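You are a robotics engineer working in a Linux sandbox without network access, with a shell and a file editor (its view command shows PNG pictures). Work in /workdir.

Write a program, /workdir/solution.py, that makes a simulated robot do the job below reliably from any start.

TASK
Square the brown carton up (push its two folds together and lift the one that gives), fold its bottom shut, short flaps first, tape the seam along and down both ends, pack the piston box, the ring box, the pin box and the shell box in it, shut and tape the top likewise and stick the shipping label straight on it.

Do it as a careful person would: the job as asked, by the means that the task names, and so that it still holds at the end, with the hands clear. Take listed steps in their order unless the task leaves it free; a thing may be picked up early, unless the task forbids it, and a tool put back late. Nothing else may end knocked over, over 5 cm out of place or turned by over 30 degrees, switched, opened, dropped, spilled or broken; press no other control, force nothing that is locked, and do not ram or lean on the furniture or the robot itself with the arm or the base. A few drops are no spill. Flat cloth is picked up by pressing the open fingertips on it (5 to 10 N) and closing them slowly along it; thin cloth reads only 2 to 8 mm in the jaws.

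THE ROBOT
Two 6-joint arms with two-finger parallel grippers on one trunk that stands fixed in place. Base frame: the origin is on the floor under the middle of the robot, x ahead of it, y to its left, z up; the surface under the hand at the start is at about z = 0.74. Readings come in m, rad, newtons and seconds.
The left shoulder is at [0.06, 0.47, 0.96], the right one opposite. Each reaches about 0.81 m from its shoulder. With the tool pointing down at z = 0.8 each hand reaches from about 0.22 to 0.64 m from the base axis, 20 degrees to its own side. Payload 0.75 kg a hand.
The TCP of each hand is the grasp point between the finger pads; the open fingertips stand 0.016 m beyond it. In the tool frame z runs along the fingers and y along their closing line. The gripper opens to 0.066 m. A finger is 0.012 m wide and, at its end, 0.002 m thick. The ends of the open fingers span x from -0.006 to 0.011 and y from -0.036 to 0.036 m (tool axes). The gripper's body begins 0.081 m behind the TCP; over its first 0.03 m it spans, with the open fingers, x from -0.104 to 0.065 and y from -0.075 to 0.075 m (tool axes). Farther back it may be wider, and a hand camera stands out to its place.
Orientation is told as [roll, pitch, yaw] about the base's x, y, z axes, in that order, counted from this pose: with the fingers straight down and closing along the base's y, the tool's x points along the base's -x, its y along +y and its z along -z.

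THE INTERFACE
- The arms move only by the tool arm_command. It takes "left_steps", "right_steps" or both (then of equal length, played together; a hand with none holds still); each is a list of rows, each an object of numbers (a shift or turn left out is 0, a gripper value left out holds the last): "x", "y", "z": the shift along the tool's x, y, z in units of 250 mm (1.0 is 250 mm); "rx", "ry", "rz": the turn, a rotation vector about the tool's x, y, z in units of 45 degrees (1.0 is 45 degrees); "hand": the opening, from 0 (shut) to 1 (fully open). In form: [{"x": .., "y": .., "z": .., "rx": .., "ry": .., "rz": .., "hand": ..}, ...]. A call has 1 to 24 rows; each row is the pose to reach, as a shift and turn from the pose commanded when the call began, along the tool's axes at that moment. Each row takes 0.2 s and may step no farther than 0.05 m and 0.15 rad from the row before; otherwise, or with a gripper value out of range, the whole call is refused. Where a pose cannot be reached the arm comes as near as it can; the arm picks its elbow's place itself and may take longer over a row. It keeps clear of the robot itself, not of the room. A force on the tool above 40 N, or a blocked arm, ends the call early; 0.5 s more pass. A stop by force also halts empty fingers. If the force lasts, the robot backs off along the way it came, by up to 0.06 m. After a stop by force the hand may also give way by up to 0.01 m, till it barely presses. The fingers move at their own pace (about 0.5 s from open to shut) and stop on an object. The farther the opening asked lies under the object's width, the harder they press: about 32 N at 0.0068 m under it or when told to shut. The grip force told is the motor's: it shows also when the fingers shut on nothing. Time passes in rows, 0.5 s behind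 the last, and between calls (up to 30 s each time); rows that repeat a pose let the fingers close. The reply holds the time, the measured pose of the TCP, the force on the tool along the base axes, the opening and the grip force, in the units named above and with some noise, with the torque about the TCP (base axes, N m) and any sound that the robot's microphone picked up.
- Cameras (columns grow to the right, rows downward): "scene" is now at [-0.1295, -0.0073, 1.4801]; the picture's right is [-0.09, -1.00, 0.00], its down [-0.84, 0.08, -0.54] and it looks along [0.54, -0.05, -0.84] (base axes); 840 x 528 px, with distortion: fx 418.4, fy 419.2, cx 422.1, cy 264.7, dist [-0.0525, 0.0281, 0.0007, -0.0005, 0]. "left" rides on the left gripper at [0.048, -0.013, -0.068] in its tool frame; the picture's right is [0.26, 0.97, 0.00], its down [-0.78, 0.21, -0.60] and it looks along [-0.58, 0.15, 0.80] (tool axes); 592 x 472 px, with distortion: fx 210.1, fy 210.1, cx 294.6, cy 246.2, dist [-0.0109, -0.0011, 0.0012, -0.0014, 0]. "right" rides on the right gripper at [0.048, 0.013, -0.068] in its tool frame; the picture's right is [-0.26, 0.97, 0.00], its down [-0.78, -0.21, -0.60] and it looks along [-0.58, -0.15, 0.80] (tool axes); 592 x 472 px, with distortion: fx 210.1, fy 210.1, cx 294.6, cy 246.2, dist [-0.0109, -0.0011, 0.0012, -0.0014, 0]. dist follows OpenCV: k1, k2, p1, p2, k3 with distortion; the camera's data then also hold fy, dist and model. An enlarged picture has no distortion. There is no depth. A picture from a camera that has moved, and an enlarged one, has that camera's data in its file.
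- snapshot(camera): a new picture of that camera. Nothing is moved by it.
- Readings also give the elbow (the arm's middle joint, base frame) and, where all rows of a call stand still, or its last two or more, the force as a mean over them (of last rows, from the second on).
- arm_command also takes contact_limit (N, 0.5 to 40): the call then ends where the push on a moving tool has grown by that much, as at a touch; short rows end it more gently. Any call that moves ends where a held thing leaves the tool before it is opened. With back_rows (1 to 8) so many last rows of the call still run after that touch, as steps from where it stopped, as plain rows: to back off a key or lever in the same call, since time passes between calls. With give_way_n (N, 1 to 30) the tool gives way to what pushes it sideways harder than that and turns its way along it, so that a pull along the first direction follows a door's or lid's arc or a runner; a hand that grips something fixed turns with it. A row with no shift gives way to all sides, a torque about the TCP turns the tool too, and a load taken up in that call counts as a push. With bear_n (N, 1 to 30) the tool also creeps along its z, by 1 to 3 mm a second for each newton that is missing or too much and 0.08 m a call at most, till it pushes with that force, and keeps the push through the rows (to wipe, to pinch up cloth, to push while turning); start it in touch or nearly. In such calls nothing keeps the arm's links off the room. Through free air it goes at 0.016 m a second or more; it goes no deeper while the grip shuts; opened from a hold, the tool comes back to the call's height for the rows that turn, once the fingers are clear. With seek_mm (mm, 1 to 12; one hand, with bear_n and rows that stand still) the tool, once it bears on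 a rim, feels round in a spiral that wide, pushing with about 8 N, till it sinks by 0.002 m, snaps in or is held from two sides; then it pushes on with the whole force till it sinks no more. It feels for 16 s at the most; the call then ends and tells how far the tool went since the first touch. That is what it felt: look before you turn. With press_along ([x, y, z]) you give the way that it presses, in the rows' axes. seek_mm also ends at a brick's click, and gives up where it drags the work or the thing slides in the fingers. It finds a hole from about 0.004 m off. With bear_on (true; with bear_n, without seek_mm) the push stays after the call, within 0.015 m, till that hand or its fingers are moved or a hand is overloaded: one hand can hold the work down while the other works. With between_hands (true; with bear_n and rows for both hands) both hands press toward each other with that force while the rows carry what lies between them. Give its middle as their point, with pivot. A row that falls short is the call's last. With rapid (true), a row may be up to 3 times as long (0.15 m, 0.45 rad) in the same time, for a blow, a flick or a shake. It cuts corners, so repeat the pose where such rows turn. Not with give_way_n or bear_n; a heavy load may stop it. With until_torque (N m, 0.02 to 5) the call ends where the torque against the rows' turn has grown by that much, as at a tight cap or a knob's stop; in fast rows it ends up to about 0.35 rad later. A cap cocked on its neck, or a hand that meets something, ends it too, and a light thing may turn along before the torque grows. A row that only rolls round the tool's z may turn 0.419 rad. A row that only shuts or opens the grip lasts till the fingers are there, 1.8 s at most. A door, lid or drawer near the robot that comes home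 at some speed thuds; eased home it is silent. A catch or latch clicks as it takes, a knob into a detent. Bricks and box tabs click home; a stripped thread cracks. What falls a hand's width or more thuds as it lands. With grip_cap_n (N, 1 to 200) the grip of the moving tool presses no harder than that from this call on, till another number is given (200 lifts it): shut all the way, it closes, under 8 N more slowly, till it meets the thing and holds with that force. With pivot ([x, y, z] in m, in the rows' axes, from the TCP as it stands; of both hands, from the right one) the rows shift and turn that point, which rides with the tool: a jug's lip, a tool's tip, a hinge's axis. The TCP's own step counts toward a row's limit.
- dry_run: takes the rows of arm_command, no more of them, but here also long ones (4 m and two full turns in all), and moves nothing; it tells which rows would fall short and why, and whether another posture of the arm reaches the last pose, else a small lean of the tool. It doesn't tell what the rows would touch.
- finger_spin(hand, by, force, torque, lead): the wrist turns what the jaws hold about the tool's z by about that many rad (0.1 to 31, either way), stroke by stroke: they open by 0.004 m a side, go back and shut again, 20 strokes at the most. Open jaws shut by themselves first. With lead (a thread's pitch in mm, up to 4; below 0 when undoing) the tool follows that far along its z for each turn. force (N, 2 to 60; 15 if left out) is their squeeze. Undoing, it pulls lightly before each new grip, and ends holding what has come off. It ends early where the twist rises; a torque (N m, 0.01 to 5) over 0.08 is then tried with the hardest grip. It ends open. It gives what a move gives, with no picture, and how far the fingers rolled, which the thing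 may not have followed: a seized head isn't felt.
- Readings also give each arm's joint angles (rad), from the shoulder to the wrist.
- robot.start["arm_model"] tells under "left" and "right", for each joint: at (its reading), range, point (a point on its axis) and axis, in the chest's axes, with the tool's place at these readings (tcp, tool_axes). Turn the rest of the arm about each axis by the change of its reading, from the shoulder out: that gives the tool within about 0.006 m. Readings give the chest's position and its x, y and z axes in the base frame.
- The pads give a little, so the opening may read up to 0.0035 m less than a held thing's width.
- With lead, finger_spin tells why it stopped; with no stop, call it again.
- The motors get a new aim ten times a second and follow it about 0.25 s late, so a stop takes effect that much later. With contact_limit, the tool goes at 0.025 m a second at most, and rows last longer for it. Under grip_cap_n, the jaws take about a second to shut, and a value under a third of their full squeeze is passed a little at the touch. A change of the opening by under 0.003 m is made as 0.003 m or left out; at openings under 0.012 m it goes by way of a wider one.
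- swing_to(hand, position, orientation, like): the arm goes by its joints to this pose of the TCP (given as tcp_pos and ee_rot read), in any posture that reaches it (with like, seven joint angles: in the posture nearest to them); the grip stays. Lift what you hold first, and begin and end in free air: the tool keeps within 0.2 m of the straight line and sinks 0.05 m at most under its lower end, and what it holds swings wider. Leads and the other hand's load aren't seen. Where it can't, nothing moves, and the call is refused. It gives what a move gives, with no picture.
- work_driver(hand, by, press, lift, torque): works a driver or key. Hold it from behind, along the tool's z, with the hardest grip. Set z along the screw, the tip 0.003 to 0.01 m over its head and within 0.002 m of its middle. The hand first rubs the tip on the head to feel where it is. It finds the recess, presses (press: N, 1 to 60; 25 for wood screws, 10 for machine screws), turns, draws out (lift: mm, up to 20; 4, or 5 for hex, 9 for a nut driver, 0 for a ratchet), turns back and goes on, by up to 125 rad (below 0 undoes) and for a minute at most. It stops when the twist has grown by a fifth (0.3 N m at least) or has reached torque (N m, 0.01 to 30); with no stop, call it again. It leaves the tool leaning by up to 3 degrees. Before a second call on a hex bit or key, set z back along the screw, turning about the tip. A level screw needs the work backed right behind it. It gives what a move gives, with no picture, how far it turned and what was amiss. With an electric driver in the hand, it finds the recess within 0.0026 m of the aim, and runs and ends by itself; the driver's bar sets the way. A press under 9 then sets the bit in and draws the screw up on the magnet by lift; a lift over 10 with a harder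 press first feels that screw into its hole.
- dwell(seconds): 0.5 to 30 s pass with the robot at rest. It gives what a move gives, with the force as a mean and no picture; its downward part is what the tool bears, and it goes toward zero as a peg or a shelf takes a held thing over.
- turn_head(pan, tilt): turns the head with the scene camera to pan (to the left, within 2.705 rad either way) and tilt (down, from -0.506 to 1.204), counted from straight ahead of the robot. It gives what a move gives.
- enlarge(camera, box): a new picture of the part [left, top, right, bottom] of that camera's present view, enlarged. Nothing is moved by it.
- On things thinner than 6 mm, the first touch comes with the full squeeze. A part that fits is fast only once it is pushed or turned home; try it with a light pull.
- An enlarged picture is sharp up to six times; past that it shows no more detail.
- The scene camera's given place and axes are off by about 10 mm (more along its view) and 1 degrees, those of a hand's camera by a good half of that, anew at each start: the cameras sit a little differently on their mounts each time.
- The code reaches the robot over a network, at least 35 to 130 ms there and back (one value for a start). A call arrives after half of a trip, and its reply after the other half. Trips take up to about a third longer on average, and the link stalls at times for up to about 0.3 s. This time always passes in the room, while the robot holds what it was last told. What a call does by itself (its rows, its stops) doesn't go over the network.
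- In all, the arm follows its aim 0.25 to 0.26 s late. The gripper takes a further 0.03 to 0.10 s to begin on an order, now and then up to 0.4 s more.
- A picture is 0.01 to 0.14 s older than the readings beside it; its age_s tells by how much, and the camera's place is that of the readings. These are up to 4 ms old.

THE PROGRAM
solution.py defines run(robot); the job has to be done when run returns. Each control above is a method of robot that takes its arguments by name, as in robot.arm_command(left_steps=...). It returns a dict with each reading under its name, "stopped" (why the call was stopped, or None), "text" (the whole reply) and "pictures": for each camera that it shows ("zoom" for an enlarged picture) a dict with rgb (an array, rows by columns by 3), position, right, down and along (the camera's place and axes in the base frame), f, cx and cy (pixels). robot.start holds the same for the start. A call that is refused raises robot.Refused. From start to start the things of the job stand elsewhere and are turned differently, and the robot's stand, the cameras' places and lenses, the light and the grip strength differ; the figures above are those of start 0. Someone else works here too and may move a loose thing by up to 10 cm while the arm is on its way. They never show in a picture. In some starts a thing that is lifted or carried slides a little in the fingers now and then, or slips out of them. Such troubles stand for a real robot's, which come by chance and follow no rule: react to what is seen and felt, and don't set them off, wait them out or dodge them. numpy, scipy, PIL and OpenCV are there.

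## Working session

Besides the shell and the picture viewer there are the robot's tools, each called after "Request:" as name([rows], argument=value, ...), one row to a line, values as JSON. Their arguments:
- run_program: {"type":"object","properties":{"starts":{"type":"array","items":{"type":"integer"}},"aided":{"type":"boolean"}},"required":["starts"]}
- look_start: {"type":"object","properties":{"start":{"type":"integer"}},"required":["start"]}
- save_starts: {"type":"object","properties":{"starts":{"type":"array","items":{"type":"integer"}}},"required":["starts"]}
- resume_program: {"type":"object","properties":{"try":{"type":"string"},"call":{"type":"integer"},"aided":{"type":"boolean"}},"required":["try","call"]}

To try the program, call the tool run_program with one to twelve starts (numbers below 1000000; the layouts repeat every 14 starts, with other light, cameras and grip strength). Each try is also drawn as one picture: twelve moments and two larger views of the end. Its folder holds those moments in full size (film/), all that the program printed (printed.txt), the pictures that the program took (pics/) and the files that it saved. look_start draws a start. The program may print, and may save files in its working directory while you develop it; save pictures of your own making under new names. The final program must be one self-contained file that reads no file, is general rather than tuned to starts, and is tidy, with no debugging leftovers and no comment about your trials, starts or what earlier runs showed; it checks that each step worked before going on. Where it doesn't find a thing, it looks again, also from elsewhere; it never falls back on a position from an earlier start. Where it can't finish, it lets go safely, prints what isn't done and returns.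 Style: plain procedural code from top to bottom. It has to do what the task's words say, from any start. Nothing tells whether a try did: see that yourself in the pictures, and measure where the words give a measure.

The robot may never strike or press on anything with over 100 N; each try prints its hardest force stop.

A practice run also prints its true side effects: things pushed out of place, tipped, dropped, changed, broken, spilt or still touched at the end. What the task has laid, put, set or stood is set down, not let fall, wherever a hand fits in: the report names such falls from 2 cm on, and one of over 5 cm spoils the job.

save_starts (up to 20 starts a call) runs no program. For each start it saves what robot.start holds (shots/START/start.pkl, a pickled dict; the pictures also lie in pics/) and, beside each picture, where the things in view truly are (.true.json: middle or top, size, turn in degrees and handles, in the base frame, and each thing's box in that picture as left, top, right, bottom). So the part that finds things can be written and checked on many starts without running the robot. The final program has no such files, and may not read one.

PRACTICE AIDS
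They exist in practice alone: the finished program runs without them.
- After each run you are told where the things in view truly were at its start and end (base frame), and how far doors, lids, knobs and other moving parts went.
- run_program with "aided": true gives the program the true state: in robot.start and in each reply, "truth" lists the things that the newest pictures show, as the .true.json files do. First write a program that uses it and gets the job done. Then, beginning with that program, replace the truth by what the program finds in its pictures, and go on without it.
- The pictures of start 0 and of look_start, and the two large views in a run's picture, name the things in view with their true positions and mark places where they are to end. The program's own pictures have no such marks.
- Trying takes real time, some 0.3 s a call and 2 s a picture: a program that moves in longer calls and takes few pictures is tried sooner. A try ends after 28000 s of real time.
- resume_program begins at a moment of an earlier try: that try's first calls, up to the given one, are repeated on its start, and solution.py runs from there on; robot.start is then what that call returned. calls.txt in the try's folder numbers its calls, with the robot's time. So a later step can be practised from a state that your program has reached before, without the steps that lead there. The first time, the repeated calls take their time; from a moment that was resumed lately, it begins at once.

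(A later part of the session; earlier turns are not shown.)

View /workdir/runs/054_start6/film.png

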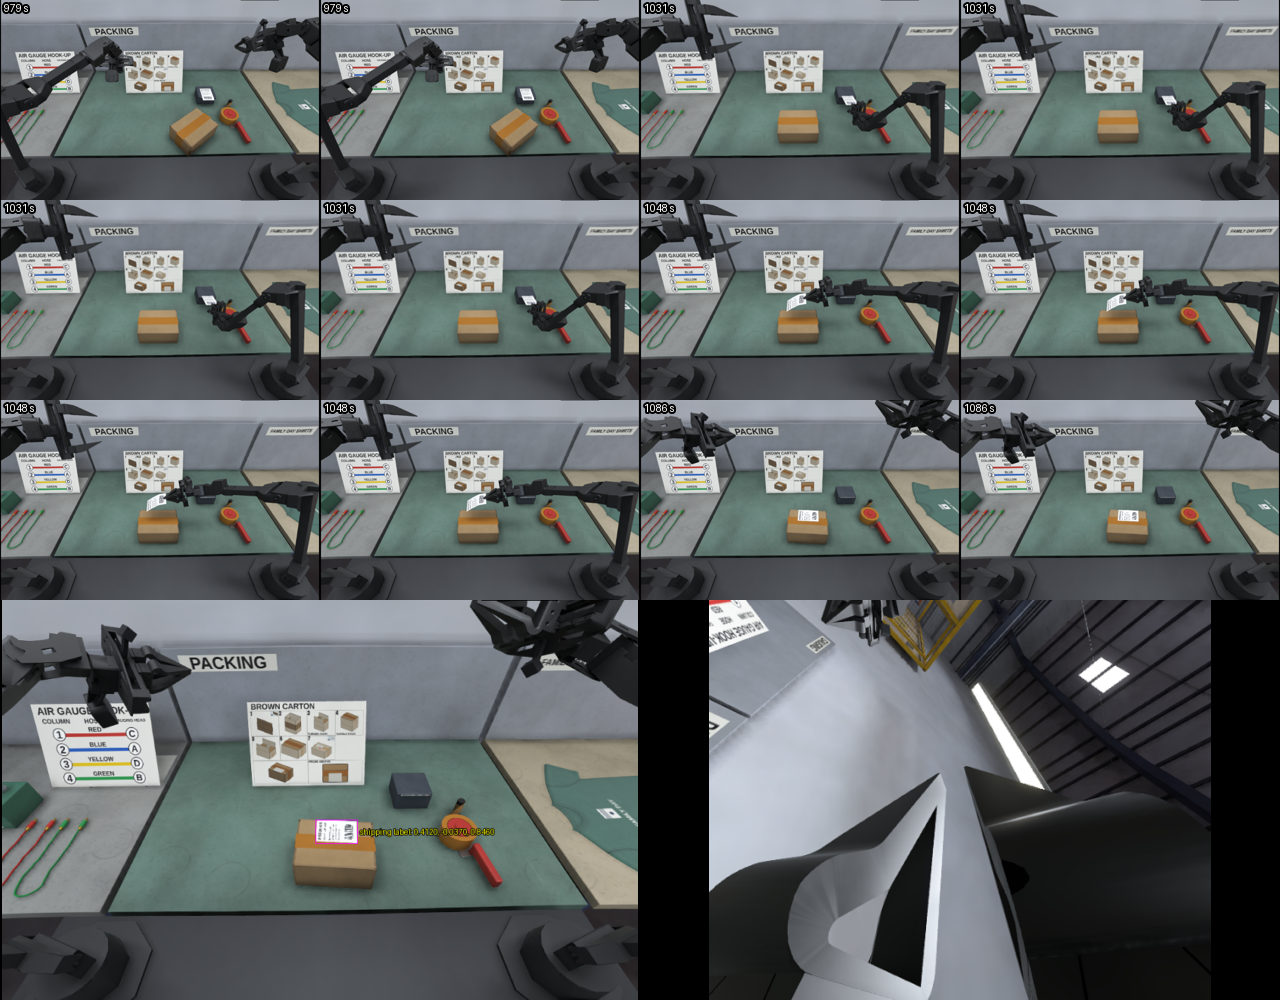

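```bash
cd /workdir; ls; wc -l src/*.py dev/*.py; cat dev/x.sh; cat src/a_motion.py
```

```text
__pycache__
dev
m1.png
m2.png
pics
runs
shots
solution.py
src
start0
   392 src/a_motion.py
   527 src/b_vision.py
   145 src/c_paths.py
   422 src/d_steps.py
   175 src/e_tape.py
    78 src/f_pack.py
    32 src/g_label.py
    41 dev/cam.py
     1 dev/chk.py
   268 dev/core.py
    69 dev/devtools.py
    19 dev/e1.py
    19 dev/e2.py
    37 dev/errfit.py
     8 dev/fl.py
    44 dev/fric.py
    19 dev/gunlog.py
    60 dev/h1.py
    54 dev/hooks.py
    32 dev/layouts.py
    12 dev/lg.py
    47 dev/mock.py
    13 dev/mont.py
    23 dev/off.py
    25 dev/plan.py
    39 dev/plan2.py
    51 dev/slots.py
    30 dev/stiff.py
     8 dev/t1.py
     5 dev/t2.py
     5 dev/t3.py
    76 dev/v0.py
    42 dev/v1.py
     8 dev/v2.py
  2826 total
#!/bin/bash
# x.sh exp.py : solution.py = src + hooks + experiment
cd /workdir; cat src/*.py dev/hooks.py "$@" > solution.py; python3 -m py_compile solution.py
"""Erect, tape, pack, shut and label a carton with two soft arms."""
import itertools

import cv2
import numpy as np
from scipy.spatial.transform import Rotation

HANDS = ('left', 'right')
SIDE = {'left': -1.0, 'right': 1.0}
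TABLE = 0.74
DOWN = np.diag([-1.0, 1.0, -1.0])
TIP = 0.016
OPEN = 0.066
UPPER_ARM, ARM_OFFSET, FOREARM, HAND_LENGTH = 0.3059, 0.1970, 0.3, 0.1998
JOINT_RANGE = np.array([[-3.05, 3.05], [-1.81, 1.22], [0.4, 2.85], [-3.05, 3.05], [-1.83, 2.19], [-3.05, 3.05]])
PARKED = np.array([0.35, -0.35, 1.6])
# Degrees that each joint yields per newton metre, and degrees that friction holds it back.
OWN_SAG = np.array([0.0, 0.179, 0.07, 0.39, 0.162, 0.0])
LOAD_SAG = np.array([0.35, 0.25, 0.25, 0.7, 0.35, 3.0])
LINK_FLEX = np.array([0.0, 0.02, 0.0, 0.15, 0.15, 0.0])
JOINT_FRICTION = np.array([0.174, 0.31, 0.12, 0.2, 0.25, 0.18])
GEAR_FRICTION = np.array([0.0, 0.096, 0.068, 0.005, 0.036, 0.0])
NO_LOAD = (0.0, np.zeros(3))

S = {}


class Trouble(Exception):
    """A step that did not work."""


# ---------------------------------------------------------------- geometry

def vec(*a):
    return np.array(a, float)


def unit(v):
    return np.asarray(v, float) / np.linalg.norm(v)


def cos(degrees):
    return np.cos(np.radians(degrees))


def sin(degrees):
    return np.sin(np.radians(degrees))


def wrap(degrees, period=360):
    return (degrees + period / 2) % period - period / 2


def rot(axis, degrees):
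    axis = np.eye(3)['xyz'.index(axis)] if isinstance(axis, str) else unit(axis)
    return cv2.Rodrigues(axis * np.radians(degrees))[0]


def pose(p=(0, 0, 0), R=None):
    T = np.eye(4)
    T[:3, 3] = p
    if R is not None:
        T[:3, :3] = R
    return T


def nudge(v):
    return pose(v[:3], cv2.Rodrigues(np.array(v[3:6], float))[0])


def spot(x, y, yaw, height=0.0):
    return pose((x, y, TABLE + height), rot('z', yaw))


def heading(v):
    return np.degrees(np.arctan2(v[1], v[0]))


def inv(T):
    return pose(-T[:3, :3].T @ T[:3, 3], T[:3, :3].T)


def apply(T, P):
    return np.asarray(P, float) @ T[:3, :3].T + T[:3, 3]


def shifted(T, d):
    return pose(T[:3, 3] + d, T[:3, :3])


def raised(T, height):
    return shifted(T, (0, 0, height))


def turn_between(A, B):
    return Rotation.from_matrix(A[:3, :3].T @ B[:3, :3]).as_rotvec()


def blend(A, B, t):
    return pose(A[:3, 3] + t * (B[:3, 3] - A[:3, 3]), A[:3, :3] @ cv2.Rodrigues(t * turn_between(A, B))[0])


def axes(z, y=None, x=None):
    z = unit(z)
    y = unit(np.cross(z, np.cross(y, z) if x is None else x))
    return np.c_[np.cross(y, z), y, z]


def at_tip(p, R):
    return pose(np.asarray(p, float) - R[:, 2] * TIP, R)


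# ---------------------------------------------------------------- the arms' model

def shoulder(hand):
    return vec(0.06, -0.47 * SIDE[hand], 0.96)


def forward(hand, q):
    s, d = SIDE[hand], np.degrees(q)
    turned = rot('z', s * d[0])
    elbow = shoulder(hand) + turned @ rot('y', d[1] + np.degrees(ARM_OFFSET))[:, 2] * UPPER_ARM
    forearm = turned @ rot('y', d[1] + d[2])
    R = forearm @ rot('z', s * d[3]) @ rot('y', d[4]) @ rot('z', s * d[5])
    return pose(elbow + forearm[:, 2] * FOREARM + R[:, 2] * HAND_LENGTH, R)


def solve(hand, T, wrist):
    """Joint angles for a tool pose, with the wrist bent one way (1) or the other (-1); None if out of reach."""
    s = SIDE[hand]
    w = T[:3, 3] - T[:3, 2] * HAND_LENGTH - shoulder(hand)
    c = (w @ w - UPPER_ARM ** 2 - FOREARM ** 2) / (2 * UPPER_ARM * FOREARM)
    if abs(c) > 1:
        return None
    bend, turn = np.arccos(c), np.arctan2(w[1], w[0])
    upper = np.arctan2(np.hypot(w[0], w[1]), w[2]) - np.arctan2(FOREARM * np.sin(bend), UPPER_ARM + FOREARM * c)
    M = (rot('z', np.degrees(turn)) @ rot('y', np.degrees(upper + bend))).T @ T[:3, :3]
    return vec(s * turn, upper - ARM_OFFSET, bend + ARM_OFFSET, s * np.arctan2(wrist * M[1, 2], wrist * M[0, 2]),
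               wrist * np.arccos(np.clip(M[2, 2], -1, 1)), s * np.arctan2(wrist * M[2, 1], -wrist * M[2, 0]))


def weight_torques(hand, q, load=NO_LOAD):
    """The torques on the joints from the arm's own weight and from its load."""
    def energy(q):
        T = forward(hand, q)
        own = 2.0 * UPPER_ARM * np.cos(q[1] + ARM_OFFSET) + 1.66 * FOREARM * np.cos(q[1] + q[2]) + 0.108 * T[2, 2]
        return 9.81 * vec(own, load[0] * apply(T, load[1])[2])

    return ((np.array([energy(q + d) for d in 1e-4 * np.eye(6)]) - energy(q)) / 1e-4).T


def read_joints(hand):
    return np.delete(S['now'][hand + '_joint angles'], 2)


def joints(hand):
    """The true posture: the motors' readings with their offsets and the links' flex."""
    q = read_joints(hand)
    return q + S['offset'][hand] - np.radians(LINK_FLEX * weight_torques(hand, q, S['load'][hand]).sum(0))


def measured(hand):
    return forward(hand, joints(hand))


def lead(hand, q):
    """The pose to command so that the soft arm comes to the posture q, which becomes its aim."""
    S['way'][hand] = np.clip(S['way'][hand] + (q - S['q'][hand]) / 0.002, -1, 1)
    S['q'][hand], S['aim'][hand] = q, forward(hand, q)
    own, load = weight_torques(hand, q, S['load'][hand])
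    friction = 0.9 * S['way'][hand] * (JOINT_FRICTION + GEAR_FRICTION * np.abs(own + load))
    lag = OWN_SAG * own + LOAD_SAG * load + LINK_FLEX * (own + load) + friction
    return forward(hand, q - S['offset'][hand] + np.radians(lag))


def pressing(hand, T, force, point):
    """The aim at which the soft arm, held at T by what it touches, pushes with this force at this point."""
    q = solve(hand, T, np.sign(S['q'][hand][4]))
    if q is None:
        raise Trouble('the %s arm cannot reach' % hand)
    local = apply(inv(T), point)
    torque = np.array([(apply(forward(hand, q + d), local) - point) @ force for d in 1e-4 * np.eye(6)]) / 1e-4
    return forward(hand, q + np.radians(LOAD_SAG * torque))


def best_posture(hand, path):
    """The posture at the path's first pose from which all of it can be followed, and its room to the joint limits."""
    poses = path[:1]
    for A, B in zip(path, path[1:]):
        n = int(np.ceil(row_count(A, B, 0.2, 1.0)))
        poses += [blend(A, B, (k + 1) / n) for k in range(n)]
    best = (None, -9.0)
    for wrist in (np.sign(S['q'][hand][4]), -np.sign(S['q'][hand][4])):
        qs = [solve(hand, T, wrist) for T in poses]
        if any(q is None for q in qs):
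            break
        qs = np.unwrap(qs, axis=0)
        room = min((qs - JOINT_RANGE[:, 0]).min(), (JOINT_RANGE[:, 1] - qs).min(),
                   0.9 - np.abs(np.diff(qs, axis=0)).max(initial=0))
        if room > best[1] and best[1] < 0.15:
            best = (qs[0], room)
    return best


def gripper_points(width):
    """Points on the outside of the fingers, the rail, the two cameras and the wrist, in tool axes."""
    half = width / 2
    sections = [((-0.002, 0.009), half + 0.002, TIP), ((-0.011, 0.015), half + 0.012, -0.01),
                ((-0.018, 0.021), half + 0.02, -0.032), ((-0.027, 0.027), min(0.075, half + 0.03), -0.055),
                ((-0.025, 0.025), 0.075, -0.081), ((-0.025, 0.025), 0.04, -0.081), ((-0.025, 0.025), 0.075, -0.104),
                ((0.04, 0.064), 0.03, -0.068), ((0.04, 0.064), 0.03, -0.1), ((-0.104, -0.065), 0.025, -0.1),
                ((-0.112, -0.06), 0.025, -0.145), ((-0.035, 0.035), 0.035, -0.17), ((-0.035, 0.035), 0.04, -0.23)]
    return np.array([(x, s * y, z) for xs, y, z in sections for x in xs for s in (-1, 0, 1) if s or z < -0.06])


def distance_to(points, solid):
    """How far the nearest of these points is from a solid, which is a pose and three half sizes."""
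    d = np.abs(apply(inv(solid[0]), points)) - solid[1]
    return (np.linalg.norm(np.maximum(d, 0), axis=1) + np.minimum(d.max(1), 0)).min()


def clearance(path, width, solids=()):
    """The least gap between the gripper on this path and the solids, the robot itself and the table."""
    local = gripper_points(width)
    points = np.vstack([apply(T, local) for T in path])
    robot = [(pose((-0.325, 0, 0.536)), vec(0.5, 1.0, 0.3))] + [(pose(shoulder(hand)), vec(0.09, 0.1, 0.13)) for hand in HANDS]
    body = points[np.tile(local[:, 2] < -0.02, len(path))]
    return min([body[:, 2].min() - TABLE] + [distance_to(points, solid) for solid in (*robot, *solids)])


def margin(hand, path, width=OPEN, solids=()):
    """How comfortable a path is: 1 with ample room for the joints and the gripper, below 0 if it cannot be done."""
    gap = clearance(path, width, solids) / 0.015
    return gap if gap < 0 else min(1.0, gap, best_posture(hand, path)[1] / 0.15)


def rolled(path, degrees):
    return [T @ pose(R=rot('z', degrees)) for T in path]


def choose(options, score):
    """The first of the options that is comfortable, else the best that can be done at all."""
    best, best_score = None, 0.0
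    for option in options:
        value = score(option)
        if value > best_score + 0.05:
            best, best_score = option, value
        if best_score > 0.95:
            break
    if best is None:
        raise Trouble('no free way for the arms')
    return best


# ---------------------------------------------------------------- moving

def call(name, **args):
    reply = getattr(S['robot'], name)(**args)
    if 'clock' in reply:
        S['now'] = reply
    S['heard'] += ' '.join(line for line in reply['text'].split('\n') if 'heard' in line)
    return reply


def halted():
    """At the start and after a stop, the command of each arm is about the pose that it reads."""
    S['adrift'] = set(HANDS)
    for hand in HANDS:
        turn = Rotation.from_euler('xyz', S['now'][hand + '_ee_rot']).as_matrix()
        S['sent'][hand] = pose(S['now'][hand + '_tcp_pos'], turn @ DOWN)
        S['q'][hand], S['aim'][hand] = joints(hand), measured(hand)


def row_count(A, B, speed, turn):
    return max(np.linalg.norm(B[:3, 3] - A[:3, 3]) / speed, np.linalg.norm(turn_between(A, B)) / turn) / 0.2


def play(paths, grips=None, **options):
    """Lead the arms through rows of postures, 24 to a call. Returns why they stopped, or None."""
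    rows = {hand: [] for hand in paths}
    last = {hand: S['sent'][hand] for hand in paths}
    for postures in zip(*paths.values()):
        to = {hand: lead(hand, q) for hand, q in zip(paths, postures)}
        n = max(1, int(np.ceil(max(row_count(last[hand], to[hand], 0.24, 0.72) for hand in paths))))
        for hand in paths:
            rows[hand] += [blend(last[hand], to[hand], (k + 1) / n) for k in range(n)]
        last = to
    for first in range(0, len(rows[hand]), 24):
        args = {hand + '_steps': [] for hand in paths}
        for hand in paths:
            for T in rows[hand][first:first + 24]:
                d = inv(S['sent'][hand]) @ T
                values = np.r_[d[:3, 3] / 0.25, turn_between(np.eye(4), d) / (np.pi / 4)]
                row = dict(zip(('x', 'y', 'z', 'rx', 'ry', 'rz'), values.tolist()))
                if grips and hand in grips:
                    row['hand'] = float(np.clip(grips[hand] / OPEN, 0, 1))
                args[hand + '_steps'].append(row)
            S['sent'][hand] = T
        reply = call('arm_command', **args, **options)
        stopped = reply['stopped'] or ('a pose was out of reach' if 'out of reach' in reply['text'] else None)
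        if stopped:
            halted()
            return stopped
    return None


def move(goals, speed=0.15, grips=None, turn=0.5, **options):
    """Straight moves through the given poses, all hands in step. Returns why they stopped, or None."""
    goals = {hand: goal if isinstance(goal, list) else [goal] for hand, goal in goals.items()}
    last = {hand: S['aim'][hand] for hand in goals}
    paths = {hand: [S['q'][hand]] for hand in goals}
    for i in range(max(len(goal) for goal in goals.values())):
        to = {hand: goal[min(i, len(goal) - 1)] for hand, goal in goals.items()}
        n = max(1, int(np.ceil(max(row_count(last[hand], to[hand], speed, turn) for hand in goals))))
        for hand, path in paths.items():
            for k in range(n):
                q = solve(hand, blend(last[hand], to[hand], (k + 1) / n), np.sign(path[-1][4]))
                if q is None:
                    raise Trouble('the %s arm cannot reach' % hand)
                path.append(np.unwrap([path[-1], q], axis=0)[1])
        last = to
    return play({hand: path[1:] for hand, path in paths.items()}, grips, **options)


def swing(goals, speed=0.22, grips=None):
    """Move through the given postures along straight lines in joint space, all hands in step."""
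    paths = {}
    for hand, postures in goals.items():
        path = [S['q'][hand]]
        for q in np.atleast_2d(postures):
            line = [forward(hand, between) for between in np.linspace(path[-1], q, 7)]
            n = sum(row_count(A, B, speed, 0.65) for A, B in zip(line, line[1:]))
            n = max(1, int(np.ceil(max(n, np.abs(q - path[-1]).max() / 0.16))))
            path += list(np.linspace(path[-1], q, n + 1)[1:])
        paths[hand] = path[1:]
    n = max(len(path) for path in paths.values())
    stopped = play({hand: path + path[-1:] * (n - len(path)) for hand, path in paths.items()}, grips)
    for hand in goals:
        if not stopped and (hand in S['adrift'] or np.abs(joints(hand) - S['q'][hand]).max() > 0.15):
            anchor(hand)
    return stopped


def anchor(hand):
    """Tell the arm its aim and posture in absolute terms, since rows only count from the last command."""
    T = lead(hand, S['q'][hand])
    call('swing_to', hand=hand, position=T[:3, 3].tolist(), like=np.insert(S['q'][hand], 2, 0.0).tolist(),
         orientation=Rotation.from_matrix(T[:3, :3] @ DOWN).as_euler('xyz').tolist())
    S['sent'][hand] = T
    S['adrift'].discard(hand)


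def parking(q):
    return np.r_[PARKED, q[3:]]


def park(*hands):
    """Take the hands up and aside, out of the head camera's way."""
    away = [hand for hand in hands or HANDS if np.abs(S['q'][hand][:3] - PARKED).max() > 0.05]
    if away:
        swing({hand: parking(S['q'][hand]) for hand in away})


def route(hand, q):
    """Postures that lead to q: directly if the gripper keeps its height, else by way of the parking place."""
    now = S['q'][hand]
    points = gripper_points(OPEN)
    for postures in ([q], [parking(q), q], [parking(now), q]):
        line = np.vstack([np.linspace(a, b, 9) for a, b in zip([now] + postures, postures)])
        lows = [apply(forward(hand, between), points)[:, 2].min() for between in line]
        if min(lows) > min(lows[0], lows[-1], TABLE + 0.28) - 0.01:
            return postures
    return [parking(now), parking(q), q]


def goto(paths, grips=None):
    """Bring each hand to the first pose of its path, in a posture from which it can follow the rest."""
    goals = {}
    for hand, path in paths.items():
        q, room = best_posture(hand, path)
        if room < 0:
            raise Trouble('the %s arm cannot reach' % hand)
        goals[hand] = route(hand, q)
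    if swing(goals, grips=grips):
        raise Trouble('a hand met something on its way')


def squeeze(widths, **options):
    """Work the grippers while the arms stand still."""
    rows = {hand + '_steps': [{'hand': float(np.clip(width / OPEN, 0, 1))}] * 4 for hand, width in widths.items()}
    if call('arm_command', **rows, **options)['stopped']:
        halted()
```

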